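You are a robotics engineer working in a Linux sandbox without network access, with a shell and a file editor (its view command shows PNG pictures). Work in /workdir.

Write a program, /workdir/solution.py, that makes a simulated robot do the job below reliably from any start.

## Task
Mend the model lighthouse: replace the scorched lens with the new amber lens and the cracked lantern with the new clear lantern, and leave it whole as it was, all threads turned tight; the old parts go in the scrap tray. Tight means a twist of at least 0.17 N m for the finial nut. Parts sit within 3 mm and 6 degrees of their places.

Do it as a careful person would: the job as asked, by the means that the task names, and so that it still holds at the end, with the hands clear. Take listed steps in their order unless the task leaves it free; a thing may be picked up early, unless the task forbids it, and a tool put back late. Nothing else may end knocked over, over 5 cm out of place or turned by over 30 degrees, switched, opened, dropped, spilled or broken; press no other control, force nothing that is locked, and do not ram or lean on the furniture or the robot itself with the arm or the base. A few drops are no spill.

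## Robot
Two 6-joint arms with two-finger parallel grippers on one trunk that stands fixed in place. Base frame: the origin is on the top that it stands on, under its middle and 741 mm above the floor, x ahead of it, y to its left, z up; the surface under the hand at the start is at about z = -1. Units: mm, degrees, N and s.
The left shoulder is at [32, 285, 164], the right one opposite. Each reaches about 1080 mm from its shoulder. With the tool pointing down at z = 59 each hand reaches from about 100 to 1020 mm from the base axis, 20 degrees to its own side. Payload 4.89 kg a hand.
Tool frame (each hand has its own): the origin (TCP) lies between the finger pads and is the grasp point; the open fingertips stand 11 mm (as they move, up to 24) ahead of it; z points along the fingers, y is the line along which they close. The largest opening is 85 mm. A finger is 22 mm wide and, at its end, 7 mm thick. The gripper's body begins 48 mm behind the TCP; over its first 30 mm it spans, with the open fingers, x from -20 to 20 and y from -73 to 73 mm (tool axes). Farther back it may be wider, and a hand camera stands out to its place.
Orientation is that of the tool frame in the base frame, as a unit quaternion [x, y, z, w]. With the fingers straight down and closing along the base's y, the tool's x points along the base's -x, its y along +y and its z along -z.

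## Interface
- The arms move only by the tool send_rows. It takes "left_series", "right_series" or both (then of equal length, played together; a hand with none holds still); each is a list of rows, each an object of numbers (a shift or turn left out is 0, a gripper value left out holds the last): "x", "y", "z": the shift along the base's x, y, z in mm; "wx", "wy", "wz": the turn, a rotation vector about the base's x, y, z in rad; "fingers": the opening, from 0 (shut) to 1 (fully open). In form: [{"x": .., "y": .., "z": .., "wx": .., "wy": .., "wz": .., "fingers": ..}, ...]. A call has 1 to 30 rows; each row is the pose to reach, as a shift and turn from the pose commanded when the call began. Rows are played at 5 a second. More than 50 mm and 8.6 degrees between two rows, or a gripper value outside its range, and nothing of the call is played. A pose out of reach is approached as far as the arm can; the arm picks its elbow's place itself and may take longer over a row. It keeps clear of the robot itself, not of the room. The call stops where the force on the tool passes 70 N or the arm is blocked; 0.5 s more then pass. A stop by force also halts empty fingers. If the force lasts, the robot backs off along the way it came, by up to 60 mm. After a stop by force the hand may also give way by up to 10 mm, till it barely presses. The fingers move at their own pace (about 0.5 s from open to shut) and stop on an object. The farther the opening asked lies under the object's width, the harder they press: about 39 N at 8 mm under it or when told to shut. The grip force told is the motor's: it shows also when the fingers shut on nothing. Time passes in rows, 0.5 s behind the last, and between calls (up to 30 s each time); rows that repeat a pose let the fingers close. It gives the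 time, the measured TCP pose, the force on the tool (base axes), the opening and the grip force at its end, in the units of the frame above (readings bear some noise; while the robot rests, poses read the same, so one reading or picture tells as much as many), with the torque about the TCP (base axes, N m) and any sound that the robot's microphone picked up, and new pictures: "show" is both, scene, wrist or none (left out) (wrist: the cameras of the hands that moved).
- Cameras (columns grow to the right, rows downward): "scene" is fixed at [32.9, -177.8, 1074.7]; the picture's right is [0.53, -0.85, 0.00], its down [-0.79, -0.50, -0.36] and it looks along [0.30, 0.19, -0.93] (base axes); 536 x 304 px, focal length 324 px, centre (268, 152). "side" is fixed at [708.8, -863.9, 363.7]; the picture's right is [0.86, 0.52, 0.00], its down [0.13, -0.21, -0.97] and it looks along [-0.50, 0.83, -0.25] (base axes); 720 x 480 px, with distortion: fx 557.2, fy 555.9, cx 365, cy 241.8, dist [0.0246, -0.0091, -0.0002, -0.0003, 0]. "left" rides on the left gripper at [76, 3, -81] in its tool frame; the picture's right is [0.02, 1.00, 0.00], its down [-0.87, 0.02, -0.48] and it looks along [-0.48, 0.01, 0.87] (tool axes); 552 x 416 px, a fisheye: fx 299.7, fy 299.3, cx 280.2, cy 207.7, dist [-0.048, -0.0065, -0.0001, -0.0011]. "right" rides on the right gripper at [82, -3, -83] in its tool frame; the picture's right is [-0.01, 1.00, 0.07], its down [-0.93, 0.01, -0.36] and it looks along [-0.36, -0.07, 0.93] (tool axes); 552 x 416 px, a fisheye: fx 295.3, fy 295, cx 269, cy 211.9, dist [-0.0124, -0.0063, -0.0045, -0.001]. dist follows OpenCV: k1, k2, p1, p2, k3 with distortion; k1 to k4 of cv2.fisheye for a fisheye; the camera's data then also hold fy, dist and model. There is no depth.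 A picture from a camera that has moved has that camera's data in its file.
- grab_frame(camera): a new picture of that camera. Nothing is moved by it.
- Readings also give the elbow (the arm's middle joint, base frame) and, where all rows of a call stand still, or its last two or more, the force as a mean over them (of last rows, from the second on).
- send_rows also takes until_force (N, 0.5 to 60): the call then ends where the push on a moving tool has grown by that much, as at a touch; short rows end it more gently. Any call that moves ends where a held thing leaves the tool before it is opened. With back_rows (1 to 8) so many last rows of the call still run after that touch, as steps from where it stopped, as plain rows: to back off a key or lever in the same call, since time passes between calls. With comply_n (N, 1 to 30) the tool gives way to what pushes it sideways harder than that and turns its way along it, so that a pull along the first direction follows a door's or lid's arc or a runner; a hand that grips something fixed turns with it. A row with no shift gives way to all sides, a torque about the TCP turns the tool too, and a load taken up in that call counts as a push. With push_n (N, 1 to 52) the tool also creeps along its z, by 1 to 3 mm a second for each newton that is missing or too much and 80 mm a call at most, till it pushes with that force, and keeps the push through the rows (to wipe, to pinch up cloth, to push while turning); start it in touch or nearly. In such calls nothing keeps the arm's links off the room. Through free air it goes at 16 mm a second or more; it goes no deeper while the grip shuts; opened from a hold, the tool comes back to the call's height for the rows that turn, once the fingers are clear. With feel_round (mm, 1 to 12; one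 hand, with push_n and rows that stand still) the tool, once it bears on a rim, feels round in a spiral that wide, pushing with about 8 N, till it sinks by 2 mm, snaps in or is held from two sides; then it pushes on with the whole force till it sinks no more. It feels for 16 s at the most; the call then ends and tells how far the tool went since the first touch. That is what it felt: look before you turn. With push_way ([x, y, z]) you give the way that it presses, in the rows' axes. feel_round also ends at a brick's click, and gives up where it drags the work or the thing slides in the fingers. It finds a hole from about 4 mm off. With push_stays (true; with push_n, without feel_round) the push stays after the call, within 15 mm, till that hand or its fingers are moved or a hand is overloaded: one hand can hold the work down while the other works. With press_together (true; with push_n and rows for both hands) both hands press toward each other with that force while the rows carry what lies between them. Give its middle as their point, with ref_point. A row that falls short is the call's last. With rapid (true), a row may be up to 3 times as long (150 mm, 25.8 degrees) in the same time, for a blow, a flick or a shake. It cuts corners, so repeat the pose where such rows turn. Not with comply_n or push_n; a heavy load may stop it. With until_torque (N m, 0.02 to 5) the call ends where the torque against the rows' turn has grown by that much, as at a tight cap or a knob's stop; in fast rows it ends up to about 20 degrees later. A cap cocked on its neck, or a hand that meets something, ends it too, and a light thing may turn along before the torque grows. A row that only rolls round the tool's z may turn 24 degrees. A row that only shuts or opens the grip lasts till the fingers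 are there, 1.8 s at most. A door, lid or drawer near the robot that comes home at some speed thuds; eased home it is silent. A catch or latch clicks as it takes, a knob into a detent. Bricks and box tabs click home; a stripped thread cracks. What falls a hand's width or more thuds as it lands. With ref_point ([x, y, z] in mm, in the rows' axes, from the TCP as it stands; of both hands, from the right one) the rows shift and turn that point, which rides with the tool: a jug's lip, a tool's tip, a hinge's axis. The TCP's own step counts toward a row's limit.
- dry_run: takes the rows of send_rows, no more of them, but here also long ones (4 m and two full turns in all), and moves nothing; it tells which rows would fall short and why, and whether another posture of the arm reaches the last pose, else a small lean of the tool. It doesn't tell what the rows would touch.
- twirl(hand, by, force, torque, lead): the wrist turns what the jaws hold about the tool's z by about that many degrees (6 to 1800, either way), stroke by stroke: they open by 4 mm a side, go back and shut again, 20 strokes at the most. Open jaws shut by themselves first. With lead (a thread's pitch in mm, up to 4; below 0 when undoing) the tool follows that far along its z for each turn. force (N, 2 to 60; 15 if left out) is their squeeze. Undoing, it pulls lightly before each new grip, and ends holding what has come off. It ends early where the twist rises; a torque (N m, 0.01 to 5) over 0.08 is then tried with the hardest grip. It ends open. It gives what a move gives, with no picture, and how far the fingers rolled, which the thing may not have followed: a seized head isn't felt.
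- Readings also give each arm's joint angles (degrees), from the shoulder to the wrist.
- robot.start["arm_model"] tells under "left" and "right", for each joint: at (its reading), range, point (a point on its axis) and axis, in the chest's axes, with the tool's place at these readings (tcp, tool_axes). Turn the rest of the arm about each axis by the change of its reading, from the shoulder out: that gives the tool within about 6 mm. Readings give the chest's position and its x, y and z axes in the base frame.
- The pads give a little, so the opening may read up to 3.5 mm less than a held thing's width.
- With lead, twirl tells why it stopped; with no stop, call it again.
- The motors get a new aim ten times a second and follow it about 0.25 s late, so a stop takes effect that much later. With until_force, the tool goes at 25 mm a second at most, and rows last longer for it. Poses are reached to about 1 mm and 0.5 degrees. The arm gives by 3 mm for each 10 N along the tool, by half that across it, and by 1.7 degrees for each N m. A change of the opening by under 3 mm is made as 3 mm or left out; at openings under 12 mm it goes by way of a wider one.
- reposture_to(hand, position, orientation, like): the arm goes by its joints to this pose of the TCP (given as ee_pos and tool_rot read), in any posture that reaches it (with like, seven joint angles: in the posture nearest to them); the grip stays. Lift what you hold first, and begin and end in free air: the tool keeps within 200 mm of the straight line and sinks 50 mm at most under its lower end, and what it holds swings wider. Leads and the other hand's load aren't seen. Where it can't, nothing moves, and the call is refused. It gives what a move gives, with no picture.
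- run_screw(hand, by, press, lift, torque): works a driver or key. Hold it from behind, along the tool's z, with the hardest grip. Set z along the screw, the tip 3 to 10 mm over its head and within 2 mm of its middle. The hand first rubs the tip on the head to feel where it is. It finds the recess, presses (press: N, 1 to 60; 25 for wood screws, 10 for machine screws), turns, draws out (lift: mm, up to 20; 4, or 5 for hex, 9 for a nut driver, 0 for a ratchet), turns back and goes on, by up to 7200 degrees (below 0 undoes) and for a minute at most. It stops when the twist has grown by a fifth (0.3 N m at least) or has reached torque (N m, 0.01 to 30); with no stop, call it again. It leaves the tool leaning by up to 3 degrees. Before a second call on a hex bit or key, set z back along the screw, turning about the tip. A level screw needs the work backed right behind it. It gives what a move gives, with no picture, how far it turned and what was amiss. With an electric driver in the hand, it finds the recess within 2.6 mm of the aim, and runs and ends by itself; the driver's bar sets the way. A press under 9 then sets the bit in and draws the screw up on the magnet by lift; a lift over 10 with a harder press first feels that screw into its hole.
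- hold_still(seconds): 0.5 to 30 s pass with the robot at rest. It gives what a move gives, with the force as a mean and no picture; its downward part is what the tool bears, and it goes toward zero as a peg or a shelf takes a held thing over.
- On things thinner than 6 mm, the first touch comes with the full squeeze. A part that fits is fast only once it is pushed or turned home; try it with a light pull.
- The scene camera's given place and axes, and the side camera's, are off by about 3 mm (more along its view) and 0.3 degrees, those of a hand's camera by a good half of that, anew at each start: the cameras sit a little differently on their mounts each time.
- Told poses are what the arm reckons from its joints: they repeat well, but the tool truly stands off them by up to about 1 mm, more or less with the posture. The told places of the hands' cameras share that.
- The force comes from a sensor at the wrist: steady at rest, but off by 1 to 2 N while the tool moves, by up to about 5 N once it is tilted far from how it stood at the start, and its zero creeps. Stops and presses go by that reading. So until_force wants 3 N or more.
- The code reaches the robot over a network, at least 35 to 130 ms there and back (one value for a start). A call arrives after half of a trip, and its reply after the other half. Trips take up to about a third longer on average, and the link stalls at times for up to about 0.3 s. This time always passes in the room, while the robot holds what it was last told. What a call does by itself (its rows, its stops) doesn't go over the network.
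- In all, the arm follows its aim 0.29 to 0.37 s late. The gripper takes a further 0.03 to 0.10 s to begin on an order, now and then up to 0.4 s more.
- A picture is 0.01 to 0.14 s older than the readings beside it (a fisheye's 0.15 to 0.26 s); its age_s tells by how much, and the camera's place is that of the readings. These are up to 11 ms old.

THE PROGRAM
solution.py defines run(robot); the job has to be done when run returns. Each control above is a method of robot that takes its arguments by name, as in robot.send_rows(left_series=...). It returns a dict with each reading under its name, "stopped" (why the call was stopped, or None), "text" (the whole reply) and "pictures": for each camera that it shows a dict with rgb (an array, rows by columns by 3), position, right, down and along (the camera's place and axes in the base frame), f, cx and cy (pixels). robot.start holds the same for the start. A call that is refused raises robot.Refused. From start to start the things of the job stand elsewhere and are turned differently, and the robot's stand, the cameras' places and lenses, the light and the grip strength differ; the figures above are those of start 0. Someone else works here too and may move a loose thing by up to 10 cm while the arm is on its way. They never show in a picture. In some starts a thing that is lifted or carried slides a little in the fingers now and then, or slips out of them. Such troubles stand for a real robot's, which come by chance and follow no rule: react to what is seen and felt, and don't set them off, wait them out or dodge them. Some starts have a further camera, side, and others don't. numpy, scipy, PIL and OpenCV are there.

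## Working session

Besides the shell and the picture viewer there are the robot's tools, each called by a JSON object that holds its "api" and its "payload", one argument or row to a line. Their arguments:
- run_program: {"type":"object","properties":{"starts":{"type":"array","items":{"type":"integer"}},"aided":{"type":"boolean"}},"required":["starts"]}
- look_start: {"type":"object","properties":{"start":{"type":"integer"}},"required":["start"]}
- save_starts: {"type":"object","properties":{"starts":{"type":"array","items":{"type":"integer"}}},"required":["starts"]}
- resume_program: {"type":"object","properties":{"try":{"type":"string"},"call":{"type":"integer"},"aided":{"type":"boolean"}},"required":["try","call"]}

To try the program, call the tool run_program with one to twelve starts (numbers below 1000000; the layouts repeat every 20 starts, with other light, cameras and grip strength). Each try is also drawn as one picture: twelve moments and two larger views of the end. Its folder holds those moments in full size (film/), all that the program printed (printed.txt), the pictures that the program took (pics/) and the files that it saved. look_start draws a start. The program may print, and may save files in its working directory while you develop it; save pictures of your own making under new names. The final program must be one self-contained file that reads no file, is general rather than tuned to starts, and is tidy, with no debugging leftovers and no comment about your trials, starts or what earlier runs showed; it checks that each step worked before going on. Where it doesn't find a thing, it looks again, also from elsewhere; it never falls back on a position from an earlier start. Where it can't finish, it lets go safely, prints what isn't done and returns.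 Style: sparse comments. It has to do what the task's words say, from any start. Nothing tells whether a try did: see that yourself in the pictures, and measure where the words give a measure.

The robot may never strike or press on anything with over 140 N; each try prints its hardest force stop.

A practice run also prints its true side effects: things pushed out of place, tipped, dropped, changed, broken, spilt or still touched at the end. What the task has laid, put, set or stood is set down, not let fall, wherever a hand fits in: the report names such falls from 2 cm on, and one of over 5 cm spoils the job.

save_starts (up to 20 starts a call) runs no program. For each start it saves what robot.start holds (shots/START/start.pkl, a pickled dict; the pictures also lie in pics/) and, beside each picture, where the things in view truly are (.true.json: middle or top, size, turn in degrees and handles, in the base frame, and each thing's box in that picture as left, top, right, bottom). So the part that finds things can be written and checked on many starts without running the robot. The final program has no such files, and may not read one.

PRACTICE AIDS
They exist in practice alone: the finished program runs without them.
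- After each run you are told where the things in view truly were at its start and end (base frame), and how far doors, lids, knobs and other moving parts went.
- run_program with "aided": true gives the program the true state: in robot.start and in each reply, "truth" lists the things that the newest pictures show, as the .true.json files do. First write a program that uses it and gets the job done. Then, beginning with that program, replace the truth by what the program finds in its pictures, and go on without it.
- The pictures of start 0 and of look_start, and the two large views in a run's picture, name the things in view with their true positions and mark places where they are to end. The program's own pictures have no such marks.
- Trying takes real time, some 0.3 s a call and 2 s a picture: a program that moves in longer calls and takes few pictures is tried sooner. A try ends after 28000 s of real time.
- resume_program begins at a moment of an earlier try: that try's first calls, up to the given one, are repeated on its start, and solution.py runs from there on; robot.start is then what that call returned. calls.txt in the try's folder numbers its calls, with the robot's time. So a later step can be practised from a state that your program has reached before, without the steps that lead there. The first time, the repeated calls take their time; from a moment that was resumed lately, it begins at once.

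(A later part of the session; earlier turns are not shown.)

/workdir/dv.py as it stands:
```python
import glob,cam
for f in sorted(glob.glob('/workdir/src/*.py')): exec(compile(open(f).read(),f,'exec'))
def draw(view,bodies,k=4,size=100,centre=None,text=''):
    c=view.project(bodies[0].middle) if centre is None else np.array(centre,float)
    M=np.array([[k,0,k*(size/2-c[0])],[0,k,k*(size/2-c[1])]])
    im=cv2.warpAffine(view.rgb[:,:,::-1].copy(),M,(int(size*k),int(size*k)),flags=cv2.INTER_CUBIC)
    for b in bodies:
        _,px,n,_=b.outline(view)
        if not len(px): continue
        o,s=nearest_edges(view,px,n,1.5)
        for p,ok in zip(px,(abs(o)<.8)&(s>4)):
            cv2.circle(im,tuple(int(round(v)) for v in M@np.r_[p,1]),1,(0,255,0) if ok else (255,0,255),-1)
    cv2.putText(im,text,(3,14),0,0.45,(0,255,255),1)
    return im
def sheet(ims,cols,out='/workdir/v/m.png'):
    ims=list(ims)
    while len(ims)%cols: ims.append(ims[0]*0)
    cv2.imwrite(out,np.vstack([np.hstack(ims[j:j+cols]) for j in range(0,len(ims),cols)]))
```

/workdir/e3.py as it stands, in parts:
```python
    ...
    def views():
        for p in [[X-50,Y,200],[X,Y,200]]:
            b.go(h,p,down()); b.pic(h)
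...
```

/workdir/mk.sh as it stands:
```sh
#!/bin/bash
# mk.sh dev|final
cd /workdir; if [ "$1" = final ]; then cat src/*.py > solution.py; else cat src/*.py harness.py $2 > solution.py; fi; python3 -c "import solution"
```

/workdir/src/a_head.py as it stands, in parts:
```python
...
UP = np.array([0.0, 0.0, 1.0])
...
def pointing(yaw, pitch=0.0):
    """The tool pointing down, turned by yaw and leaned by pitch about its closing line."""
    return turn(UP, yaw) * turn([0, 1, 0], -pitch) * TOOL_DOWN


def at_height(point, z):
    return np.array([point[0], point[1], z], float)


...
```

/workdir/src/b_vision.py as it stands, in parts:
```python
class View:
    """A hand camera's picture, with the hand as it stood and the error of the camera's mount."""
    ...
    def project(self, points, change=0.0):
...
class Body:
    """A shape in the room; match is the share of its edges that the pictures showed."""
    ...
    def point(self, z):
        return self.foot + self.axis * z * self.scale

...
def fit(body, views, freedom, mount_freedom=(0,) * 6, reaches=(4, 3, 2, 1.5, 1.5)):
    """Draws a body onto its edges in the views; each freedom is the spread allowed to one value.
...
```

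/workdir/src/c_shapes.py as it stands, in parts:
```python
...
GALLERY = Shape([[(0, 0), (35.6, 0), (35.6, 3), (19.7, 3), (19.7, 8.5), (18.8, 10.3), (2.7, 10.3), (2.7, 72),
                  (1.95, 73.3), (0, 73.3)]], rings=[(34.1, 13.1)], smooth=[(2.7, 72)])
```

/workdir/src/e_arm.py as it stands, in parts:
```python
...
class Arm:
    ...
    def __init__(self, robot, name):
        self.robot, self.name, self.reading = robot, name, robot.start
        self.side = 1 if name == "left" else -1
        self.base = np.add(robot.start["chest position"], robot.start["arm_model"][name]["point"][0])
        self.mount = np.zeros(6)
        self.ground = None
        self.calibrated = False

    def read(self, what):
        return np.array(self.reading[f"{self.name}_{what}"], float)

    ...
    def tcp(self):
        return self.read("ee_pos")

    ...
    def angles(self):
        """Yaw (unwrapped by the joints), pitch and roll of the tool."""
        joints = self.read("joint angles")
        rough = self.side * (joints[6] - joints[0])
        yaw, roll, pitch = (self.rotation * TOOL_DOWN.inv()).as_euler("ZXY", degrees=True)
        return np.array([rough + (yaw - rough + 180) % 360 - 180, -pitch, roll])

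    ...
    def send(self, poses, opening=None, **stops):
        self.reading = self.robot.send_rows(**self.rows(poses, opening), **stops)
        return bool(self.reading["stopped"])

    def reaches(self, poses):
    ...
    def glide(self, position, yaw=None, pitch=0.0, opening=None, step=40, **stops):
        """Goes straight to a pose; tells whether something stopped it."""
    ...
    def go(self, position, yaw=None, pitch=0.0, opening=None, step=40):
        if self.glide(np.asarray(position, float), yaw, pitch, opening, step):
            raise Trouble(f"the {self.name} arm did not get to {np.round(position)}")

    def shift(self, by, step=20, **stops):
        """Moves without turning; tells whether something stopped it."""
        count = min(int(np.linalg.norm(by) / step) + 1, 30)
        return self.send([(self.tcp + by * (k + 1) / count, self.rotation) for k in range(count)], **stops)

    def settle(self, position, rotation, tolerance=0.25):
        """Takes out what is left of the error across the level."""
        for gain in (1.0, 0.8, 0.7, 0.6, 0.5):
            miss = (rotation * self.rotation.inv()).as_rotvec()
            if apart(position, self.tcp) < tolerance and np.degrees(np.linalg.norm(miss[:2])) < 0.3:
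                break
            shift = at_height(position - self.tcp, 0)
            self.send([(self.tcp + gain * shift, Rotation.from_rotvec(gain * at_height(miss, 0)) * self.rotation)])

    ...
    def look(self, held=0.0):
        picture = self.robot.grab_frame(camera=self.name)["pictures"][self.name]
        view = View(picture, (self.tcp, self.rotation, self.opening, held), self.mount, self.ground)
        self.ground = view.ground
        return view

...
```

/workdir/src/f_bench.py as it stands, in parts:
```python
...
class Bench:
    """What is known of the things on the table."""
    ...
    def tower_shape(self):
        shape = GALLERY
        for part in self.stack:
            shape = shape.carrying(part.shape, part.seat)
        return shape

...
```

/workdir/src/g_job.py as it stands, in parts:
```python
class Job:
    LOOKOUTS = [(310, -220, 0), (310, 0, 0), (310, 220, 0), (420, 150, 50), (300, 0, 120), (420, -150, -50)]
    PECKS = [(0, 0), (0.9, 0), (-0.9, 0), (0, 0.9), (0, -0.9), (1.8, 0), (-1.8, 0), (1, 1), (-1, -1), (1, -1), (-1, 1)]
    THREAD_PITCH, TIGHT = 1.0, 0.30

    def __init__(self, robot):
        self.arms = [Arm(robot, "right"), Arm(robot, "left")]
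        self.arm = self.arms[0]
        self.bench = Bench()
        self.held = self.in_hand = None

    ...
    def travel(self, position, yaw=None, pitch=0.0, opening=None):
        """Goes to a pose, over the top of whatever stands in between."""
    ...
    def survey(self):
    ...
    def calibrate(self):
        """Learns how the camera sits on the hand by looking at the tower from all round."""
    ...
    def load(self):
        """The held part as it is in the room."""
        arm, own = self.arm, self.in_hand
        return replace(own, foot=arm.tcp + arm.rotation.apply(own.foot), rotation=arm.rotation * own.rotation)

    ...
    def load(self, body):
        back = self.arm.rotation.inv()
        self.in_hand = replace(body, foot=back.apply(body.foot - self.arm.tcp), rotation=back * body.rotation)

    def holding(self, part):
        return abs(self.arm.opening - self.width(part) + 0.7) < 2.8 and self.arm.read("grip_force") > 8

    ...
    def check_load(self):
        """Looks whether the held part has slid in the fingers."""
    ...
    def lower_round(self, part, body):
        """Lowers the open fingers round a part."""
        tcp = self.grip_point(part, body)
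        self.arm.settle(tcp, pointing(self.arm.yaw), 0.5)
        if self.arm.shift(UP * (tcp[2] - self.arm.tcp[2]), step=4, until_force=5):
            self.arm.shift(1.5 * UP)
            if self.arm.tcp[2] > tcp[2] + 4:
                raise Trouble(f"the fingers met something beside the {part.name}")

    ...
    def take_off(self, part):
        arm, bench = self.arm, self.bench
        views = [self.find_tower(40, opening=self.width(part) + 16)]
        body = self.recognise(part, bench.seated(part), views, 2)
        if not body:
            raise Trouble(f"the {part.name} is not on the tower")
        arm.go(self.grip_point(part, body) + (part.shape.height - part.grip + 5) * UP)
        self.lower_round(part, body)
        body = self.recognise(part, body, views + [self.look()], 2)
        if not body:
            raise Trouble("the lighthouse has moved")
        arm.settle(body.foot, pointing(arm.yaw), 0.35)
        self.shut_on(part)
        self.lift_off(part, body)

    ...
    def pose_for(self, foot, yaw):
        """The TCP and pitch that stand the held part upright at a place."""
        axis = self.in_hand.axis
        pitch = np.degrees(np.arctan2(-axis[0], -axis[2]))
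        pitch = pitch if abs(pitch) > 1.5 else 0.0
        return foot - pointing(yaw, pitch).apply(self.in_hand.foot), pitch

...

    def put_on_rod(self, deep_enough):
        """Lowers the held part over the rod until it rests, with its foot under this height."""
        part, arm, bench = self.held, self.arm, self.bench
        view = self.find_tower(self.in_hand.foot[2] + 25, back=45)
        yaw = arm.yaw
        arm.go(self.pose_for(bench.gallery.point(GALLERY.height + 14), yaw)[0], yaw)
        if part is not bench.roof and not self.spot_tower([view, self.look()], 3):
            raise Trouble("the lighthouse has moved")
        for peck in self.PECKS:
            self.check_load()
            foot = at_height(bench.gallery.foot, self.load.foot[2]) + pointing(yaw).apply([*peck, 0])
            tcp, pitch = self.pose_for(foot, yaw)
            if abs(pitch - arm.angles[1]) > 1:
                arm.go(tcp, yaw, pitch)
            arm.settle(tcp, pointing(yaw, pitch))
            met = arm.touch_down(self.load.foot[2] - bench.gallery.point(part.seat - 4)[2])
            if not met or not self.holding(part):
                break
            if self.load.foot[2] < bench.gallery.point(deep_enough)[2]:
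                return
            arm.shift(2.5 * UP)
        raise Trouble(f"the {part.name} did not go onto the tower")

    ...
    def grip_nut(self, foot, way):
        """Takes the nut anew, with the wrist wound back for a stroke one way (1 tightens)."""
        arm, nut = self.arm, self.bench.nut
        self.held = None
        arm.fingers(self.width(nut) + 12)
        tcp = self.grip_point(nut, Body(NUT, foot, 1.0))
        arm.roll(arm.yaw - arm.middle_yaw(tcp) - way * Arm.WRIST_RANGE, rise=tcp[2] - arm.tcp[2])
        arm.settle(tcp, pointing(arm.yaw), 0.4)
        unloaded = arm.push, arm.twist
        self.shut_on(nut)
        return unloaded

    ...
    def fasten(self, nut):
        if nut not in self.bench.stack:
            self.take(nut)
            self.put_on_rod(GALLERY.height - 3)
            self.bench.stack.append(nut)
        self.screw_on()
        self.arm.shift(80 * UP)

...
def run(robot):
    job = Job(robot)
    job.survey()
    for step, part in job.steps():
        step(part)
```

{"api": "run_program", "payload": {
  "starts": [21],
  "aided": true
}}

```text
start 21: the program ran to its end; ended at 6 s after 3 calls; force stops 0; side effects: none; picture: runs/021_start21/film.png
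truly, at the start (base frame, mm): lighthouse tower middle [367.0, 8.0, 79.0], turned -49.0 degrees; amber lens middle [346.0, 240.0, 13.0], turned 144.0 degrees; clear lantern middle [335.0, 171.0, 19.0], turned 170.0 degrees; lantern roof middle [367.0, 7.0, 140.0], turned -49.0 degrees; finial nut middle [367.0, 7.0, 163.0], turned -49.0 degrees; cracked lantern middle [367.0, 7.0, 111.0], turned -49.0 degrees; scrap tray top [328.0, -255.0, 0.0], turned -103.0 degrees; book middle [605.0, 92.0, 96.0], turned -167.0 degrees; pen pot middle [589.0, -92.0, 45.0], turned 100.0 degrees; red t-shirt middle [496.0, 451.0, 37.0], its own corners (two of the hem, then the upper outer ends) [[505.0, 524.0, 2.0], [511.0, 437.0, 2.0], [391.0, 446.0, 1.0], [583.0, 496.0, 1.0]], the middle of its top edge [417.0, 386.0, 5.0], 16% lying open
truly, at the end (base frame, mm): lighthouse tower middle [367.0, 8.0, 79.0], turned -49.0 degrees; amber lens middle [346.0, 240.0, 13.0], turned 144.0 degrees; clear lantern middle [335.0, 171.0, 19.0], turned 170.0 degrees; lantern roof middle [367.0, 7.0, 140.0], turned -49.0 degrees; finial nut middle [367.0, 7.0, 163.0], turned -49.0 degrees; cracked lantern middle [367.0, 7.0, 111.0], turned -49.0 degrees; scrap tray top [328.0, -255.0, 0.0], turned -103.0 degrees; pen pot middle [589.0, -92.0, 45.0], turned 100.0 degrees; book middle [605.0, 92.0, 96.0], turned -167.0 degrees
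[3]  "solution.py", line 728, in lookouts
    self.travel(np.array([x, -y * self.arm.side, 450.0]), -yaw * self.arm.side)
    ~~~~~~~~~~~^^^^^^^^^^^^^^^^^^^^^^^^^^^^^^^^^^^^^^^^^^^^^^^^^^^^^^^^^^^^^^^^
  File "solution.py", line 1160, in g
    try: r=f(*a,**k)
           ~^^^^^^^^
  File "solution.py", line 692, in travel
    clear = 110 if apart(path, bench.gallery.foot).min() > 160 else 240
                               ^^^^^^^^^^^^^^^^^^
AttributeError: 'NoneType' object has no attribute 'foot'

cpu 0
```

```bash
cd /workdir && python3 - <<'EOF'
s=open('/workdir/src/g_job.py').read()
s=s.replace('''            self.travel(np.array([x, -y * self.arm.side, 450.0]), -yaw * self.arm.side)
''','''            if self.arm.tcp[2] < 330:
                self.arm.go(at_height(self.arm.tcp, 340))
            self.arm.go([x, -y * self.arm.side, 450], -yaw * self.arm.side)
''')
open('/workdir/src/g_job.py','w').write(s)
EOF
./mk.sh dev
```

```text
(no output)
```

{"api": "run_program", "payload": {
  "starts": [21],
  "aided": true
}}

```text
start 21: the program ran to its end; ended at 332 s after 275 calls; force stops 0; side effects: lh lens is still touched; picture: runs/022_start21/film.png
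truly, at the start (base frame, mm): lighthouse tower middle [367.0, 8.0, 79.0], turned -49.0 degrees; amber lens middle [346.0, 240.0, 13.0], turned 144.0 degrees; clear lantern middle [335.0, 171.0, 19.0], turned 170.0 degrees; lantern roof middle [367.0, 7.0, 140.0], turned -49.0 degrees; finial nut middle [367.0, 7.0, 163.0], turned -49.0 degrees; cracked lantern middle [367.0, 7.0, 111.0], turned -49.0 degrees; scrap tray top [328.0, -255.0, 0.0], turned -103.0 degrees; book middle [605.0, 92.0, 96.0], turned -167.0 degrees; pen pot middle [589.0, -92.0, 45.0], turned 100.0 degrees; red t-shirt middle [496.0, 451.0, 37.0], its own corners (two of the hem, then the upper outer ends) [[505.0, 524.0, 2.0], [511.0, 437.0, 2.0], [391.0, 446.0, 1.0], [583.0, 496.0, 1.0]], the middle of its top edge [417.0, 386.0, 5.0], 16% lying open
truly, at the end (base frame, mm): lighthouse tower middle [367.0, 9.0, 79.0], turned -47.0 degrees; amber lens middle [367.0, 9.0, 115.0], turned 146.0 degrees; clear lantern middle [335.0, 171.0, 19.0], turned 170.0 degrees; lantern roof middle [465.0, 99.0, 6.0], turned -56.0 degrees; finial nut middle [237.0, -20.0, 8.0], turned 84.0 degrees; scorched lens middle [337.0, -308.0, 13.0], turned -102.0 degrees; cracked lantern middle [356.0, -234.0, 19.0], turned -58.0 degrees; scrap tray top [328.0, -255.0, 0.0], turned -103.0 degrees; spares tray middle [331.0, 214.0, 1.0], turned -99.0 degrees; book middle [605.0, 92.0, 96.0], turned -167.0 degrees; pen pot middle [589.0, -92.0, 45.0], turned 100.0 degrees; scrap tray middle [328.0, -255.0, 8.0], turned -103.0 degrees
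[153] slid cracked lantern [0.28 0.52 0.5 ] tilt 0.2 m0.85
[204] slid amber lens [-0.33 -0.05 -0.01] tilt 0.5 m0.94
[212] slid amber lens [0.4  0.01 0.16] tilt 0.5 m0.93
[225] slid amber lens [-0.06  0.09 -0.5 ] tilt 0.6 m0.78
[234] slid amber lens [0.2  0.17 0.12] tilt 0.4 m0.78
[250] slid amber lens [-0.01 -0.35  0.06] tilt 0.6 m0.80
[256] slid amber lens [-0.15  0.45 -0.17] tilt 0.5 m0.80
[275] TROUBLE in put_on_rod : the amber lens did not go onto the tower
[275] pecks amber lens 11
[275] ry: r=f(*a,**k)
           ~^^^^^^^^
  File "solution.py", line 1094, in install
    self.put_on_rod(part.seat + 2.5)
    ~~~~~~~~~~~~~~~^^^^^^^^^^^^^^^^^
  File "solution.py", line 1191, in rod
    try: return _rod(s,*a)
                ~~~~^^^^^^
  File "solution.py", line 1162, in g
    try: r=f(*a,**k)
           ~^^^^^^^^
  File "solution.py", line 987, in put_on_rod
    raise Trouble(f"the {part.name} did not go onto the tower")
<run_path>.Trouble: the amber lens did not go onto the tower

cpu 4
```

```bash
cd /workdir && grep -v ' > ' runs/022_start21/log.txt | grep -E 'tower B|load B|foot over|<- recog|<- spot|comes_free (T|F)' | cut -c1-250 | head -60; awk '$1>=204 && $1<=232' runs/022_start21/log.txt | grep ' > ' | cut -c1-200
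```

```text
  11   15.6         <- spot_tower True
  11   15.6          tower B([366.28   5.43  91.44] s0.994 t0.0 m0.76) table -1.0 mount [0. 0. 0. 0. 0. 0.] lighthouse tower@11 [367.0, 8.0, 79.0] z[-4.0, 162.0] yaw-49.0 tilt0 finial nut@11 [367.0, 7.0, 163.0] z[150.0, 175.0] yaw-49.0 tilt0
  31   30.9        tower B([367.27   7.56  89.28] s1.020 t0.0 m0.74) table -5.6 mount [ 0.99  0.78 -1.73 -0.03 -0.12 -0.2 ] lighthouse tower@31 [367.0, 8.0, 79.0] z[-4.0, 162.0] yaw-49.0 tilt0 finial nut@31 [367.0, 7.0, 163.0] z[150.0, 175.0] yaw-49.
  33   33.4           <- spot_tower True
  33   33.4            tower B([367.6    7.7   89.24] s1.020 t0.0 m0.81) table -5.6 mount [ 0.99  0.78 -1.73 -0.03 -0.12 -0.2 ] lighthouse tower@33 [367.0, 8.0, 79.0] z[-4.0, 162.0] yaw-49.0 tilt0 finial nut@33 [367.0, 7.0, 163.0] z[150.0, 175.0] yaw
  36   37.6         <- spot_tower True
  71  101.8       <- comes_free False
  81  119.0       <- comes_free False
  95  138.2       <- comes_free True
  97  138.2            load B([366.86   6.79 159.01] s1.025 t0.0 m0.87) mid [366.86   6.79 171.56] in hand [-0.01  0.02 30.29] finial nut@97 [368.0, 7.0, 172.0] z[160.0, 184.0] yaw143.0 tilt0
  98  139.9        tower B([367.26   7.45  89.25] s1.020 t0.0 m0.74) table -5.6 mount [ 0.99  0.78 -1.73 -0.03 -0.12 -0.2 ] lighthouse tower@98 [368.0, 8.0, 79.0] z[-4.0, 162.0] yaw-47.0 tilt0 finial nut@98 [368.0, 7.0, 187.0] z[175.0, 200.0] yaw143.
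 103  144.8        load B([236.46 -19.97  44.51] s1.025 t0.2 m0.87) mid [236.44 -20.    57.06] in hand [-0.01  0.02 30.29] finial nut@103 [237.0, -21.0, 57.0] z[45.0, 70.0] yaw84.0 tilt0
 105  149.4        foot over gallery -92.08 over table 0.94
 111  156.1         <- spot_tower True
 111  156.1          tower B([367.4    7.6   89.25] s1.020 t0.0 m0.78) table -5.6 mount [ 0.99  0.78 -1.73 -0.03 -0.12 -0.2 ] lighthouse tower@111 [368.0, 8.0, 79.0] z[-4.0, 162.0] yaw-47.0 tilt0 finial nut@111 [237.0, -20.0, 8.0] z[-4.0, 21.0] yaw84
 111  156.1       <- recognise B([367.33   7.59 130.37] s1.020 t0.0 m0.88)
 115  160.1       <- recognise B([367.26   7.33 130.88] s1.020 t0.0 m0.89)
 122  166.3            load B([367.19   7.76 130.81] s1.027 t0.0 m0.89) mid [367.19   7.75 141.34] in hand [ 0.31  0.19 21.59] lantern roof@122 [368.0, 8.0, 140.0] z[130.0, 151.0] yaw-48.0 tilt0
 128  173.3        load B([463.53 100.29  44.31] s1.027 t0.1 m0.89) mid [463.55 100.31  54.84] in hand [ 0.31  0.19 21.59] lantern roof@128 [464.0, 100.0, 54.0] z[43.0, 64.0] yaw-56.0 tilt0
 130  177.7        foot over gallery -90.41 over table 2.64
 136  184.6         <- spot_tower True
 136  184.6          tower B([368.15   7.55  89.2 ] s1.020 t0.0 m0.64) table -5.7 mount [ 0.99  0.78 -1.73 -0.03 -0.12 -0.2 ] lighthouse tower@136 [368.0, 8.0, 79.0] z[-4.0, 162.0] yaw-47.0 tilt0 finial nut@136 [237.0, -20.0, 8.0] z[-4.0, 21.0] yaw84
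 136  184.6       <- recognise B([368.19   7.67  91.82] s1.019 t0.0 m0.77)
 139  188.1       <- recognise B([367.76   7.7   93.33] s1.020 t0.0 m0.61)
 145  193.2            load B([367.61   7.93  93.31] s1.021 t0.0 m0.67) mid [367.61   7.93 112.2 ] in hand [-0.51 -0.04 36.69] cracked lantern@145 [368.0, 8.0, 111.0] z[92.0, 130.0] yaw-47.0 tilt0
 153  203.2        load B([ 354.82 -233.72   48.21] s1.021 t0.2 m0.85) mid [ 354.8 -233.8   67.1] in hand [-0.23  0.48 37.19] cracked lantern@153 [355.0, -234.0, 66.0] z[48.0, 85.0] yaw-58.0 tilt0
 155  207.5        foot over gallery -87.33 over table 5.79
 161  214.6         <- spot_tower True
 161  214.6          tower B([368.03   6.66  89.13] s1.020 t0.0 m0.68) table -5.7 mount [ 0.99  0.78 -1.73 -0.03 -0.12 -0.2 ] lighthouse tower@161 [368.0, 8.0, 79.0] z[-4.0, 162.0] yaw-47.0 tilt0 finial nut@161 [237.0, -20.0, 8.0] z[-4.0, 21.0] yaw84
 161  214.6       <- recognise B([367.81   6.52  99.58] s1.020 t0.0 m0.82)
 165  219.0       <- recognise B([367.24   7.66  99.96] s1.020 t0.0 m0.58)
 172  225.0            load B([367.38   7.68  99.97] s1.019 t0.0 m0.45) mid [367.38   7.69 113.01] in hand [ 0.56 -0.02 28.73] scorched lens@172 [367.0, 7.0, 112.0] z[99.0, 125.0] yaw-48.0 tilt0
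 180  236.1        load B([ 336.98 -309.     48.87] s1.019 t0.3 m0.45) mid [ 337.04 -309.03   61.91] in hand [ 0.56 -0.02 28.73] scorched lens@180 [337.0, -309.0, 61.0] z[48.0, 74.0] yaw-102.0 tilt0
 182  240.5        foot over gallery -86.91 over table 6.21
 189  249.7         <- recognise B([345.9  238.85   0.84] s0.995 t0.0 m0.80)
 191  250.9       <- recognise B([345.7  238.62   1.65] s0.995 t0.0 m0.84)
 194  254.2       <- recognise B([345.61 237.99   3.34] s0.996 t0.0 m0.86)
 196  255.5          load B([345.67 238.14   3.37] s0.994 t0.1 m0.94) mid [345.67 238.16  16.09] in hand [ 0.35 -0.13 28.13] amber lens@196 [346.0, 239.0, 13.0] z[0.0, 26.0] yaw144.0 tilt0
 201  261.4       <- spot_tower True
 201  261.4        tower B([367.02   6.36  89.09] s1.020 t0.0 m0.70) table -5.8 mount [ 0.99  0.78 -1.73 -0.03 -0.12 -0.2 ] lighthouse tower@201 [368.0, 8.0, 79.0] z[-4.0, 162.0] yaw-47.0 tilt0 finial nut@201 [237.0, -20.0, 8.0] z[-4.0, 21.0] yaw84.0
 203  262.8     <- spot_tower True
 204  262.8        load B([366.1    6.13 178.18] s0.994 t0.3 m0.94) mid [366.13   6.19 190.9 ] in hand [ 0.02 -0.18 28.12] amber lens@204 [366.0, 7.0, 188.0] z[175.0, 201.0] yaw144.0 tilt0
 210  269.9        foot over gallery 74.15 over table 170.52
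 212  270.8        load B([367.38   6.46 166.62] s0.994 t0.5 m0.93) mid [367.41   6.57 179.34] in hand [ 0.42 -0.17 28.28] amber lens@212 [367.0, 8.0, 177.0] z[164.0, 189.0] yaw144.0 tilt0
 215  279.4        foot over gallery 13.12 over table 108.25
 217  280.3        load B([367.43   5.29 104.42] s0.994 t0.4 m0.93) mid [367.44   5.39 117.14] in hand [ 0.42 -0.17 28.28] amber lens@217 [367.0, 7.0, 114.0] z[101.0, 127.0] yaw144.0 tilt0
 223  286.6        foot over gallery 12.92 over table 108.05
 225  287.5        load B([367.61   7.04 105.02] s0.994 t0.6 m0.78) mid [367.65   7.16 117.74] in hand [ 0.36 -0.08 27.78] amber lens@225 [368.0, 8.0, 115.0] z[102.0, 128.0] yaw144.0 tilt0
 227  289.9        foot over gallery 13.41 over table 108.56
 229  290.9        load B([366.21   6.74 105.52] s0.994 t0.6 m0.78) mid [366.25   6.86 118.24] in hand [ 0.36 -0.08 27.78] amber lens@229 [366.0, 8.0, 115.0] z[102.0, 128.0] yaw145.0 tilt0
 232  294.2        foot over gallery 13.51 over table 108.66
 234  295.1        load B([368.02   5.78 104.6 ] s0.994 t0.7 m0.78) mid [367.94   5.91 117.32] in hand [ 0.56  0.09 27.9 ] amber lens@234 [368.0, 7.0, 114.0] z[101.0, 127.0] yaw145.0 tilt0
 240  301.4        foot over gallery 13.29 over table 108.44
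 242  302.3        load B([367.04   4.12 105.3 ] s0.994 t0.3 m0.78) mid [367.05   4.18 118.02] in hand [ 0.56  0.09 27.9 ] amber lens@242 [367.0, 6.0, 115.0] z[102.0, 128.0] yaw145.0 tilt0
 248  308.4        foot over gallery 13.29 over table 108.44
 250  309.4        load B([368.05   8.49 104.84] s0.994 t0.4 m0.80) mid [368.09   8.58 117.56] in hand [ 0.55 -0.26 27.96] amber lens@250 [368.0, 10.0, 115.0] z[102.0, 127.0] yaw145.0 tilt0
 254  313.8        foot over gallery 13.14 over table 108.28
 256  314.7        load B([365.7    6.03 105.42] s0.994 t0.6 m0.80) mid [365.76   6.15 118.14] in hand [ 0.4   0.19 27.79] amber lens@256 [366.0, 7.0, 115.0] z[102.0, 128.0] yaw145.0 tilt0
 262  320.8        foot over gallery 13.41 over table 108.55
 264  321.8        load B([368.04   7.23 105.12] s0.994 t0.8 m0.80) mid [368.04   7.4  117.84] in hand [ 0.4   0.19 27.79] amber lens@264 [368.0, 9.0, 115.0] z[102.0, 127.0] yaw145.0 tilt0
 205  264.0     > r 1  [367.3, 6.8, 206.5] j7 -36.6 F [-0.4, -0.1, -0.1] Tz 0.03 w 24.3 g 19.3  
 206  265.0     > r 1  [367.2, 6.8, 206.3] j7 -36.4 F [-0.3, 0.0, -0.3] Tz 0.01 w 24.3 g 20.5  
 207  265.9     > r 1  [367.1, 6.0, 206.0] j7 -36.7 F [-0.3, 0.1, -0.2] Tz 0.03 w 24.3 g 20.8  
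 208  266.8     > r 1  [367.1, 6.0, 206.1] j7 -36.7 F [-0.2, 0.1, -0.2] Tz 0.03 w 24.3 g 20.5  
 209  267.8     > r 1  [367.3, 6.7, 206.2] j7 -36.6 F [-0.5, -0.3, -0.1] Tz 0.03 w 24.3 g 20.5  
 210  269.9       > r 30 {'until_force': 4} [367.5, 7.0, 192.8] j7 -36.6 F [-0.2, 0.0, -0.6] Tz 0.02 w 24.3 g 20.8 stopped in row 7 (right hand): the force on the tool changed by as muc 
 211  270.8     > r 1  [367.4, 6.9, 194.9] j7 -36.6 F [-0.4, -0.1, -0.8] Tz 0.01 w 24.3 g 20.5  
 213  271.9     > r 1  [366.9, 5.8, 194.9] j7 -36.4 F [-0.4, -0.2, -0.5] Tz 0.01 w 24.3 g 20.4  
 214  272.9     > r 1  [366.9, 5.9, 194.9] j7 -36.7 F [-0.3, -0.4, -0.6] Tz 0.0 w 24.3 g 20.0  
 215  279.4       > r 30 {'until_force': 4} [367.3, 5.7, 130.7] j7 -36.7 F [-0.6, -0.7, 1.1] Tz 0.03 w 24.3 g 20.0 stopped in row 29 (right hand): the force on the tool changed by as mu 
 216  280.3     > r 1  [367.4, 5.7, 132.7] j7 -36.7 F [-0.3, -0.3, -0.2] Tz 0.02 w 24.3 g 20.2  
 218  281.4     > r 1  [366.7, 7.2, 133.4] j7 -36.5 F [0.9, -2.3, 0.2] Tz 0.03 w 24.3 g 20.1  
 219  282.4     > r 1  [366.8, 7.7, 133.3] j7 -36.5 F [-0.7, -2.4, -0.2] Tz 0.02 w 24.3 g 20.0  
 220  283.3     > r 1  [366.8, 7.8, 133.3] j7 -36.2 F [-0.1, -0.4, -0.3] Tz 0.02 w 24.3 g 20.0  
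 221  284.3     > r 1  [367.7, 7.6, 133.0] j7 -36.6 F [-1.7, -0.4, 0.0] Tz 0.01 w 24.3 g 20.2  
 222  285.2     > r 1  [367.7, 7.5, 133.0] j7 -36.6 F [-2.0, -0.7, -0.1] Tz 0.02 w 24.3 g 20.0  
 223  286.6       > r 5 {'until_force': 4} [367.6, 7.3, 130.5] j7 -36.6 F [-0.8, -0.5, 0.8] Tz 0.01 w 24.3 g 20.4 stopped in row 4 (right hand): the force on the tool changed by as muc 
 224  287.5     > r 1  [367.7, 7.4, 132.8] j7 -36.6 F [-1.0, -0.4, 0.1] Tz 0.02 w 24.3 g 19.7  
 226  288.6     > r 1  [366.3, 7.1, 133.2] j7 -36.5 F [0.7, 0.2, -0.4] Tz 0.01 w 24.3 g 19.7  
 227  289.9       > r 5 {'until_force': 4} [366.4, 7.1, 130.5] j7 -36.5 F [-0.3, -0.4, 0.7] Tz 0.02 w 24.3 g 20.4 stopped in row 4 (right hand): the force on the tool changed by as muc 
 228  290.9     > r 1  [366.3, 7.1, 133.3] j7 -36.5 F [-0.2, -0.4, -0.3] Tz 0.01 w 24.3 g 19.7  
 230  291.9     > r 1  [367.2, 6.8, 133.2] j7 -36.4 F [-2.3, 1.2, -0.6] Tz 0.02 w 24.3 g 20.2  
 231  292.9     > r 1  [367.9, 6.4, 133.2] j7 -36.5 F [-2.7, 0.9, 0.0] Tz 0.01 w 24.3 g 20.0  
 232  294.2       > r 5 {'until_force': 4} [368.1, 6.4, 130.6] j7 -36.5 F [-0.8, -0.1, 0.4] Tz 0.03 w 24.3 g 19.8 stopped in row 4 (right hand): the force on the tool changed by as muc 
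```

```bash
cd /workdir && cat >> dv.py <<'EOF'
import pickle,os
np.set_printoptions(precision=2,suppress=True,linewidth=170)
class Run:
    def __init__(s,name):
        s.dir=sorted(glob.glob(f'/workdir/runs/{name}*'))[-1]; s.meta=pickle.load(open(s.dir+'/views.pkl','rb'))
        s.files=[f for f in sorted(glob.glob(s.dir+'/pics/*.png')) if f.endswith(('left.png','right.png')) and not os.path.basename(f).startswith('000')]
        s.ids=[m[0] for m in s.meta]; s.files=s.files[len(s.files)-len(s.ids):]
    def view(s,n,mount=None):
        k=s.ids.index(n); _,name,h,m,g,T=s.meta[k]
        v=View(cam.load(s.files[k]),(h[0],Rotation.from_quat(h[1]),*h[2:]),m if mount is None else mount,g); v.T=T; v.id=n; return v
EOF
ls runs/022_start21/pics | head -24 | tr '\n' ' '; cat > t8.py <<'EOF'
from dv import *
R=Run('022'); print(len(R.files),R.ids)
vs=[R.view(n,np.zeros(6)) for n in R.ids if 11<=n<=36]
b=Bench(); T=Body(b.tower_shape(),np.array([367,7,89.]),1.0)
T,m=fit(T,vs,(5,5,5,0,0,3),(2,2,2,.2,.2,.2),(12,9,6,4,3,2,1.5,1.5)); print(T.foot,T.scale,T.match,m)
ims=[]
for v in vs:
    v.mount=m; q,_=fit(T,[v],(3,3,3,0,0,0)); print(v.id,v.hand[0],'cam-axes shift',(q.foot-T.foot)@v.told_axes.T,'%.2f'%q.match, cam.load(R.files[R.ids.index(v.id)]).get('age_s')); ims.append(draw(v,[T],1.6,200,text=str(v.id)))
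sheet(ims[:10],5)
EOF
python3 t8.py
```

```text
000_left.json 000_left.png 000_right.json 000_right.png 000_scene.json 000_scene.png 000_side.json 000_side.png 006_right.json 006_right.png 008_right.json 008_right.png 011_right.json 011_right.png 013_right.json 013_right.png 016_right.json 016_right.png 020_right.json 020_right.png 023_right.json 023_right.png 027_right.json 027_right.png 48 [5, 7, 9, 11, 14, 17, 20, 23, 25, 27, 29, 31, 33, 36, 96, 97, 103, 111, 115, 122, 128, 136, 139, 145, 149, 153, 161, 165, 172, 176, 180, 189, 191, 194, 196, 201, 203, 204, 212, 217, 225, 229, 234, 242, 250, 256, 264, 271]
[367.28   7.55  89.39] 1.0187958562660269 0.7403480410575867 [ 1.09  0.68 -1.63  0.01 -0.08 -0.17]
11 [366.2   5.9 262.6] cam-axes shift [-0.49 -0.53  1.85] 0.76 0.231
14 [410.9   5.3 219.1] cam-axes shift [-0.06  0.17 -0.01] 0.80 0.215
17 [366.8   5.6 194.3] cam-axes shift [ 0.09 -0.3   0.63] 0.86 0.213
20 [365.7   5.3 194.7] cam-axes shift [ 0.11 -0.3  -0.06] 0.73 0.223
23 [366.5   5.5 183. ] cam-axes shift [-0.05 -0.01 -0.2 ] 0.80 0.211
25 [366.5   5.4 183.5] cam-axes shift [ 0.04  0.16 -0.45] 0.81 0.227
27 [366.5   5.5 183.3] cam-axes shift [0.02 0.11 0.33] 0.80 0.215
29 [366.5   5.4 183. ] cam-axes shift [ 0.08  0.08 -0.06] 0.81 0.214
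31 [366.5   5.7 264.8] cam-axes shift [-0.14 -0.97  1.9 ] 0.78 0.211
33 [367.4   7.1 224. ] cam-axes shift [ 0.24 -0.29  0.36] 0.80 0.226
36 [367.7   8.2 179.5] cam-axes shift [-0.09  0.13  0.24] 0.79 0.209
```

View /workdir/v/m.png

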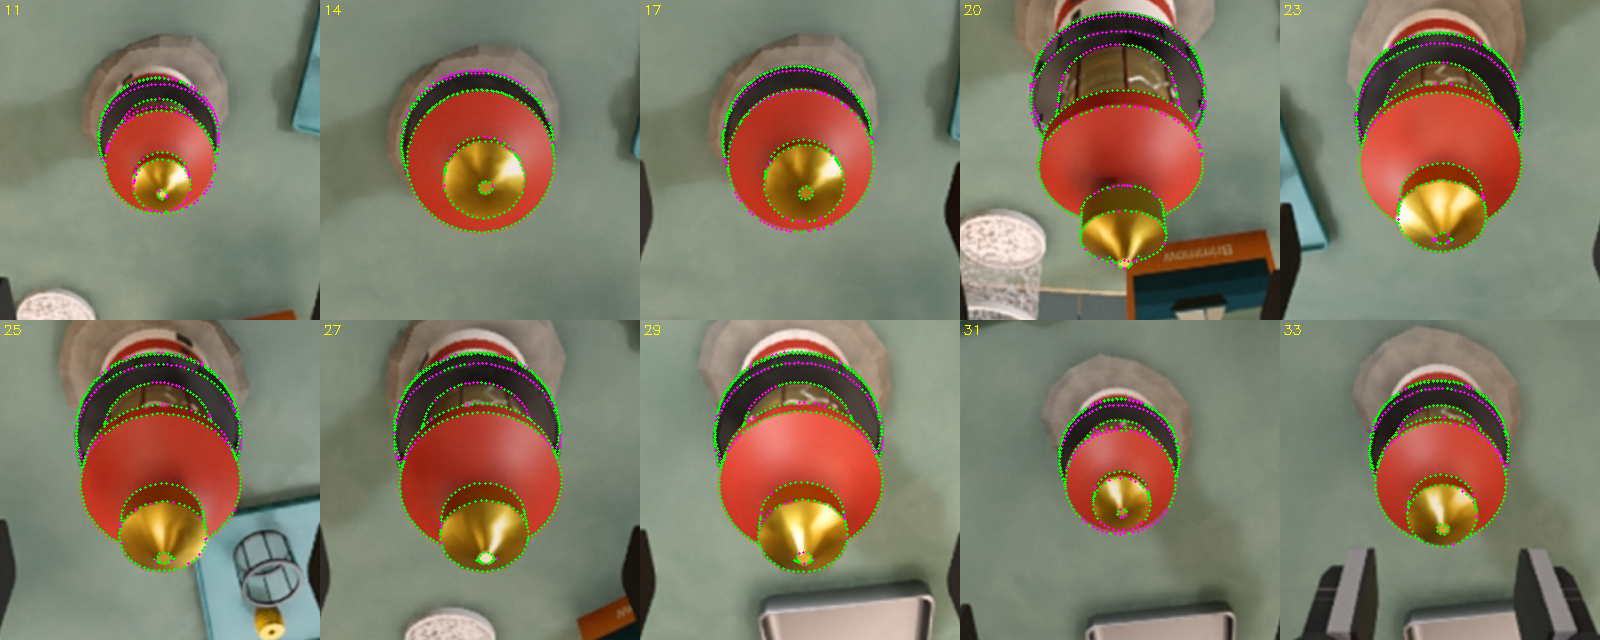

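```bash
cd /workdir && cat > x1.py <<'EOF'
_l2=Arm.look
def look2(s,*a,**k):
    _l2(s,*a,**k); time.sleep(0.3); _l2(s,*a,**k); time.sleep(1.0); return _l2(s,*a,**k)
Arm.look=look2
def _run(robot):
    job=Job(robot); job.survey(); job.calibrate()
EOF
./mk.sh dev x1.py
```

```text
(no output)
```

{"api": "run_program", "payload": {
  "starts": [21],
  "aided": true
}}

```text
start 21: the program ran to its end; ended at 49 s after 55 calls; force stops 0; side effects: none; picture: runs/023_start21/film.png
truly, at the start (base frame, mm): lighthouse tower middle [367.0, 8.0, 79.0], turned -49.0 degrees; amber lens middle [346.0, 240.0, 13.0], turned 144.0 degrees; clear lantern middle [335.0, 171.0, 19.0], turned 170.0 degrees; lantern roof middle [367.0, 7.0, 140.0], turned -49.0 degrees; finial nut middle [367.0, 7.0, 163.0], turned -49.0 degrees; cracked lantern middle [367.0, 7.0, 111.0], turned -49.0 degrees; scrap tray top [328.0, -255.0, 0.0], turned -103.0 degrees; book middle [605.0, 92.0, 96.0], turned -167.0 degrees; pen pot middle [589.0, -92.0, 45.0], turned 100.0 degrees; red t-shirt middle [496.0, 451.0, 37.0], its own corners (two of the hem, then the upper outer ends) [[505.0, 524.0, 2.0], [511.0, 437.0, 2.0], [391.0, 446.0, 1.0], [583.0, 496.0, 1.0]], the middle of its top edge [417.0, 386.0, 5.0], 16% lying open
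truly, at the end (base frame, mm): lighthouse tower middle [367.0, 8.0, 79.0], turned -49.0 degrees; amber lens middle [346.0, 240.0, 13.0], turned 144.0 degrees; clear lantern middle [335.0, 171.0, 19.0], turned 170.0 degrees; lantern roof middle [367.0, 7.0, 140.0], turned -49.0 degrees; finial nut middle [367.0, 7.0, 163.0], turned -49.0 degrees; cracked lantern middle [367.0, 7.0, 111.0], turned -49.0 degrees; scrap tray top [328.0, -255.0, 0.0], turned -103.0 degrees; book middle [605.0, 92.0, 96.0], turned -167.0 degrees; pen pot middle [589.0, -92.0, 45.0], turned 100.0 degrees; spares tray middle [331.0, 214.0, 1.0], turned -99.0 degrees; scrap tray middle [328.0, -255.0, 8.0], turned -103.0 degrees

cpu 2
```

```bash
cd /workdir && cat > t8.py <<'EOF'
from dv import *
R=Run('023'); ids=R.ids[9:]
b=Bench()
for k in range(3):
    vs=[R.view(n,np.zeros(6)) for n in ids[k::3]]
    T=Body(b.tower_shape(),np.array([367,7,89.]),1.0)
    T,m=fit(T,vs,(5,5,5,0,0,3),(2,2,2,.2,.2,.2),(12,9,6,4,3,2,1.5,1.5)); print(T.foot,T.scale,T.match,m)
    for v,n in zip(vs,ids[2::3]):
        v.mount=m; q,_=fit(T,[v],(3,3,3,0,0,0)); w=R.view(n,m); q2,_=fit(T,[w],(3,3,3,0,0,0))
        if k!=1: print(v.id,'shift',(q.foot-T.foot)@v.told_axes.T,'cam moved',w.told_position-v.told_position,'px moved',w.project(q2.middle)-v.project(q.middle))
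EOF
python3 t8.py
```

```text
[367.41   7.55  90.95] 1.0000799565482494 0.7737208604812622 [ 0.77  1.14  0.63 -0.06 -0.21 -0.08]
17 shift [-0.28 -0.23  0.69] cam moved [0.  0.1 0.1] px moved [ 0.54 -0.32]
22 shift [-0.02  0.04  0.19] cam moved [-0.3  0.1  0.1] px moved [-0.29 -0.35]
27 shift [ 0.01 -0.05  0.44] cam moved [0. 0. 0.] px moved [-0.04  0.74]
32 shift [ 0.16  0.   -0.3 ] cam moved [ 0.1 -0.1 -0.1] px moved [ 0.06 -0.31]
37 shift [ 0.05 -0.01 -0.25] cam moved [-0.1 -0.2  0. ] px moved [0.02 0.02]
41 shift [-0.04  0.16 -0.26] cam moved [ 0.2 -0.1  0. ] px moved [ 0.21 -0.21]
45 shift [-0.06 -0.04  0.  ] cam moved [ 0.  -0.1 -0.1] px moved [-0.    0.03]
49 shift [ 0.06  0.07 -0.23] cam moved [-0.3  0.1  0. ] px moved [-0.15  0.08]
53 shift [-0.11 -0.34  0.7 ] cam moved [-0.8  0.4 -0.3] px moved [-1.03 -0.37]
[367.35   7.55  90.48] 0.9968543979862535 0.7922492623329163 [ 0.98  0.79  1.82 -0.06 -0.14 -0.04]
[367.35   7.55  90.42] 0.9968453449032108 0.7928851842880249 [ 0.94  0.81  1.8  -0.07 -0.14 -0.03]
19 shift [-0.08 -0.22  0.23] cam moved [0. 0. 0.] px moved [0. 0.]
24 shift [-0.03  0.13 -0.18] cam moved [0. 0. 0.] px moved [0. 0.]
29 shift [-0.02  0.09  0.56] cam moved [0. 0. 0.] px moved [0. 0.]
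34 shift [ 0.06  0.06 -0.11] cam moved [0. 0. 0.] px moved [0. 0.]
39 shift [ 0.06 -0.06 -0.12] cam moved [0. 0. 0.] px moved [0. 0.]
43 shift [ 0.04  0.03 -0.25] cam moved [0. 0. 0.] px moved [0. 0.]
47 shift [ 0.04 -0.06  0.11] cam moved [0. 0. 0.] px moved [0. 0.]
51 shift [-0.03  0.08 -0.03] cam moved [0. 0. 0.] px moved [0. 0.]
55 shift [-0.03 -0.4   0.42] cam moved [0. 0. 0.] px moved [0. 0.]
```

```bash
cd /workdir && cat > x1.py <<'EOF'
def _run(robot):
    a=Arm(robot,'right'); a.go([367,7,200],60); robot.hold_still(seconds=.5)
    def raw(rows):
        a.reading=robot.send_rows(right_series=rows); return a.tcp
    p0=raw([dict(x=0)])
    for ax,k in (('y',1),('x',0)):
        out=[]
        for d in [.2]*8+[-.2]*8+[.4]*3+[-.4]*3+[0]*3:
            p=raw([{ax:d}])-p0; out.append(p)
        out=np.array(out); print(ax,'on ',' '.join('%.1f'%v for v in out[:,k])); print(ax,'off',' '.join('%.1f'%v for v in out[:,1-k]))
    out=[]
    for d in [.2]*6+[-.2]*6:
        out.append(raw([dict(y=d,z=3),dict(y=d,z=3),dict(y=d,z=1.5),dict(y=d,z=0)])-p0)
    print('bob',np.array(out).T)
    out=[raw([dict(z=-1.5),dict(z=-3)])-p0 for _ in range(8)]+[raw([dict(z=-1.5,y=.3),dict(z=-3,y=.3)])-p0 for _ in range(6)]; print('down',np.array(out).T)
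    out=[]
    for k in range(4):
        for s in (1,-1):
            out.append(raw([dict(z=s*2*j) for j in range(1,16)])-p0)
    print('30mm',np.array(out).T)
EOF
./mk.sh dev x1.py
```

```text
(no output)
```

{"api": "run_program", "payload": {
  "starts": [29],
  "aided": true
}}

```text
start 29: the program ran to its end; ended at 112 s after 87 calls; force stops 0; side effects: none; picture: runs/024_start29/film.png
truly, at the start (base frame, mm): lighthouse tower middle [274.0, -37.0, 75.0], turned -79.0 degrees; amber lens middle [206.0, 320.0, 8.0], turned -134.0 degrees; clear lantern middle [188.0, 242.0, 14.0], turned -74.0 degrees; lantern roof middle [273.0, -38.0, 137.0], turned -79.0 degrees; finial nut middle [273.0, -38.0, 159.0], turned -79.0 degrees; cracked lantern middle [273.0, -38.0, 107.0], turned -79.0 degrees; scrap tray top [269.0, -220.0, -5.0], turned -82.0 degrees; small spray bottle middle [461.0, 212.0, 104.0], turned -4.0 degrees
truly, at the end (base frame, mm): lighthouse tower middle [274.0, -37.0, 75.0], turned -79.0 degrees; amber lens middle [206.0, 320.0, 8.0], turned -134.0 degrees; clear lantern middle [188.0, 242.0, 14.0], turned -74.0 degrees; lantern roof middle [273.0, -38.0, 137.0], turned -79.0 degrees; finial nut middle [273.0, -38.0, 159.0], turned -79.0 degrees; cracked lantern middle [273.0, -38.0, 107.0], turned -79.0 degrees; scrap tray top [269.0, -220.0, -5.0], turned -82.0 degrees; small spray bottle middle [461.0, 212.0, 104.0], turned -4.0 degrees; scrap tray middle [269.0, -220.0, 4.0], turned -82.0 degrees; spares tray middle [218.0, 272.0, -4.0], turned -105.0 degrees
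y on  0.0 0.7 1.3 1.3 1.3 1.3 1.3 1.9 1.9 1.3 1.3 1.3 1.3 1.3 0.4 0.5 0.5 1.4 1.4 1.4 1.4 0.4 0.5 0.5 0.5
y off 0.0 0.6 -0.1 0.0 0.0 0.0 0.0 0.6 0.6 0.1 0.0 0.0 0.0 0.0 0.8 0.8 0.8 0.1 0.1 0.1 0.1 0.8 0.8 0.8 0.8
x on  0.8 0.8 0.8 0.8 0.8 1.5 1.5 1.5 1.5 1.5 1.5 1.5 0.7 0.8 0.8 0.8 0.8 0.8 1.7 1.6 0.7 0.8 0.8 0.8 0.8
x off 0.5 0.5 0.5 0.5 0.5 0.1 0.1 0.1 0.1 0.1 0.1 0.1 0.7 0.7 0.7 0.7 0.7 0.7 0.0 0.0 0.8 0.8 0.8 0.8 0.7
bob [[ 0.7  0.6  0.6  0.4  0.  -0.2 -0.2  0.3  0.2  0.2  0.1  0.1]
 [ 0.7  0.7  0.6  0.7  1.5  1.5  1.5  1.   1.   1.1  1.1  1. ]
 [-0.5 -0.4 -0.4 -0.4 -0.6  0.3  0.1 -0.1 -0.2 -0.2 -0.3 -0.2]]
down [[  0.7   0.9   0.8   0.7   0.8   0.7   0.4   0.6   0.1   0.   -0.3   0.3   0.5   0.3]
 [  0.3   0.5   0.4   0.1   0.2   0.4   0.5   0.4   1.3   1.1   0.9   1.6   1.7   1.7]
 [ -3.1  -6.2  -9.4 -12.6 -15.5 -17.8 -21.  -24.2 -27.2 -30.4 -33.6 -36.7 -39.6 -42.4]]
30mm [[  0.4   0.4   0.2   0.3   0.1  -0.1  -0.2  -0.2]
 [  2.    2.2   2.3   2.2   2.1   2.2   2.2   2.6]
 [-12.7 -42.5 -12.2 -42.4 -13.  -42.4 -12.1 -42.6]]

cpu 0
```

```bash
cd /workdir && python3 - <<'EOF'
def sub(f,*pairs):
    s=open('/workdir/src/'+f).read()
    for a,b in pairs:
        assert s.count(a)==1,(f,a,s.count(a))
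        s=s.replace(a,b)
    open('/workdir/src/'+f,'w').write(s)
open('/workdir/ed.py','w').write('''def sub(f,*pairs):
    f='/workdir/'+(f if f=='harness.py' else 'src/'+f); s=open(f).read()
    for a,b in pairs:
        assert s.count(a)==1,(f,a,s.count(a))
        s=s.replace(a,b)
    open(f,'w').write(s)
''')
sub('e_arm.py',
('''        self.calibrated = False
''','''        self.calibrated = self.resting = False
'''),
('''        return bool(self.reading["stopped"])
''','''        self.resting = False
        return bool(self.reading["stopped"])

    def rest(self):
        """Lets the arm come to rest, so that its readings and pictures agree."""
        if not self.resting:
            self.reading, self.resting = self.robot.hold_still(seconds=0.5), True
'''),
('''    def settle(self, position, rotation, tolerance=0.25):
        """Takes out what is left of the error across the level."""
        for gain in (1.0, 0.8, 0.7, 0.6, 0.5):
''','''    def settle(self, position, rotation, tolerance=0.5):
        """Takes out what is left of the error across the level."""
        self.rest()
        for gain in (1.0, 0.8, 0.6, 0.5):
'''),
("np.linalg.norm(miss[:2])) < 0.3","np.linalg.norm(miss[:2])) < 0.4"),
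('''        picture = self.robot.grab_frame''','''        self.rest()
        picture = self.robot.grab_frame'''))
sub('g_job.py',
("PECKS = [(0, 0), (0.9, 0), (-0.9, 0), (0, 0.9), (0, -0.9), (1.8, 0), (-1.8, 0), (1, 1), (-1, -1), (1, -1), (-1, 1)]",
 "PECKS = [(0, 0), (0, 0), (1, 0), (-1, 0), (0, 1), (0, -1), (2, 0), (-2, 0)]"),
("pointing(self.arm.yaw), 0.5)","pointing(self.arm.yaw), 1.0)"),
("pointing(arm.yaw), 0.35)","pointing(arm.yaw), 0.6)"),
("pointing(arm.yaw), 0.4)","pointing(arm.yaw), 0.6)"),
('''    def put_on_rod(self, deep_enough):
        """Lowers the held part over the rod until it rests, with its foot under this height."""''',
'''    def put_on_rod(self, entry, deep_enough):
        """Lowers the held part over the rod, through its tight entry, until it rests deep enough."""'''),
('''        for peck in self.PECKS:
            self.check_load()
            foot = at_height(bench.gallery.foot, self.load.foot[2]) + pointing(yaw).apply([*peck, 0])
            tcp, pitch = self.pose_for(foot, yaw)
            if abs(pitch - arm.angles[1]) > 1:
                arm.go(tcp, yaw, pitch)
''','''        for peck in self.PECKS:
            self.check_load()
            foot = at_height(bench.gallery.foot, min(self.load.foot[2], bench.gallery.point(entry + 4)[2]))
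            tcp, pitch = self.pose_for(foot + pointing(yaw).apply([*peck, 0]), yaw)
            if abs(pitch - arm.angles[1]) > 1 or arm.tcp[2] > tcp[2] + 2:
                arm.glide(tcp, yaw, pitch, step=4, until_force=4)
'''),
("self.put_on_rod(part.seat + 2.5)","self.put_on_rod(self.bench.lens.seat if part is self.bench.lantern else GALLERY.height, part.seat + 3.5)"),
("self.put_on_rod(GALLERY.height - 3)","self.put_on_rod(GALLERY.height, GALLERY.height - 3)"),
('''        step(part)
''','''        for attempt in range(3):
            try:
                step(part)
                break
            except Trouble:
                job.arm.rest()
                if job.held and not job.holding(job.held):
                    job.held = None
                    job.look()
                    job.arm.go(at_height(job.arm.tcp, 350))
                    job.look()
                    return
                job.arm.shift(UP * max(250 - job.arm.tcp[2], 0), step=10)
        else:
            return
'''))
EOF
./mk.sh dev
```

```text
(no output)
```

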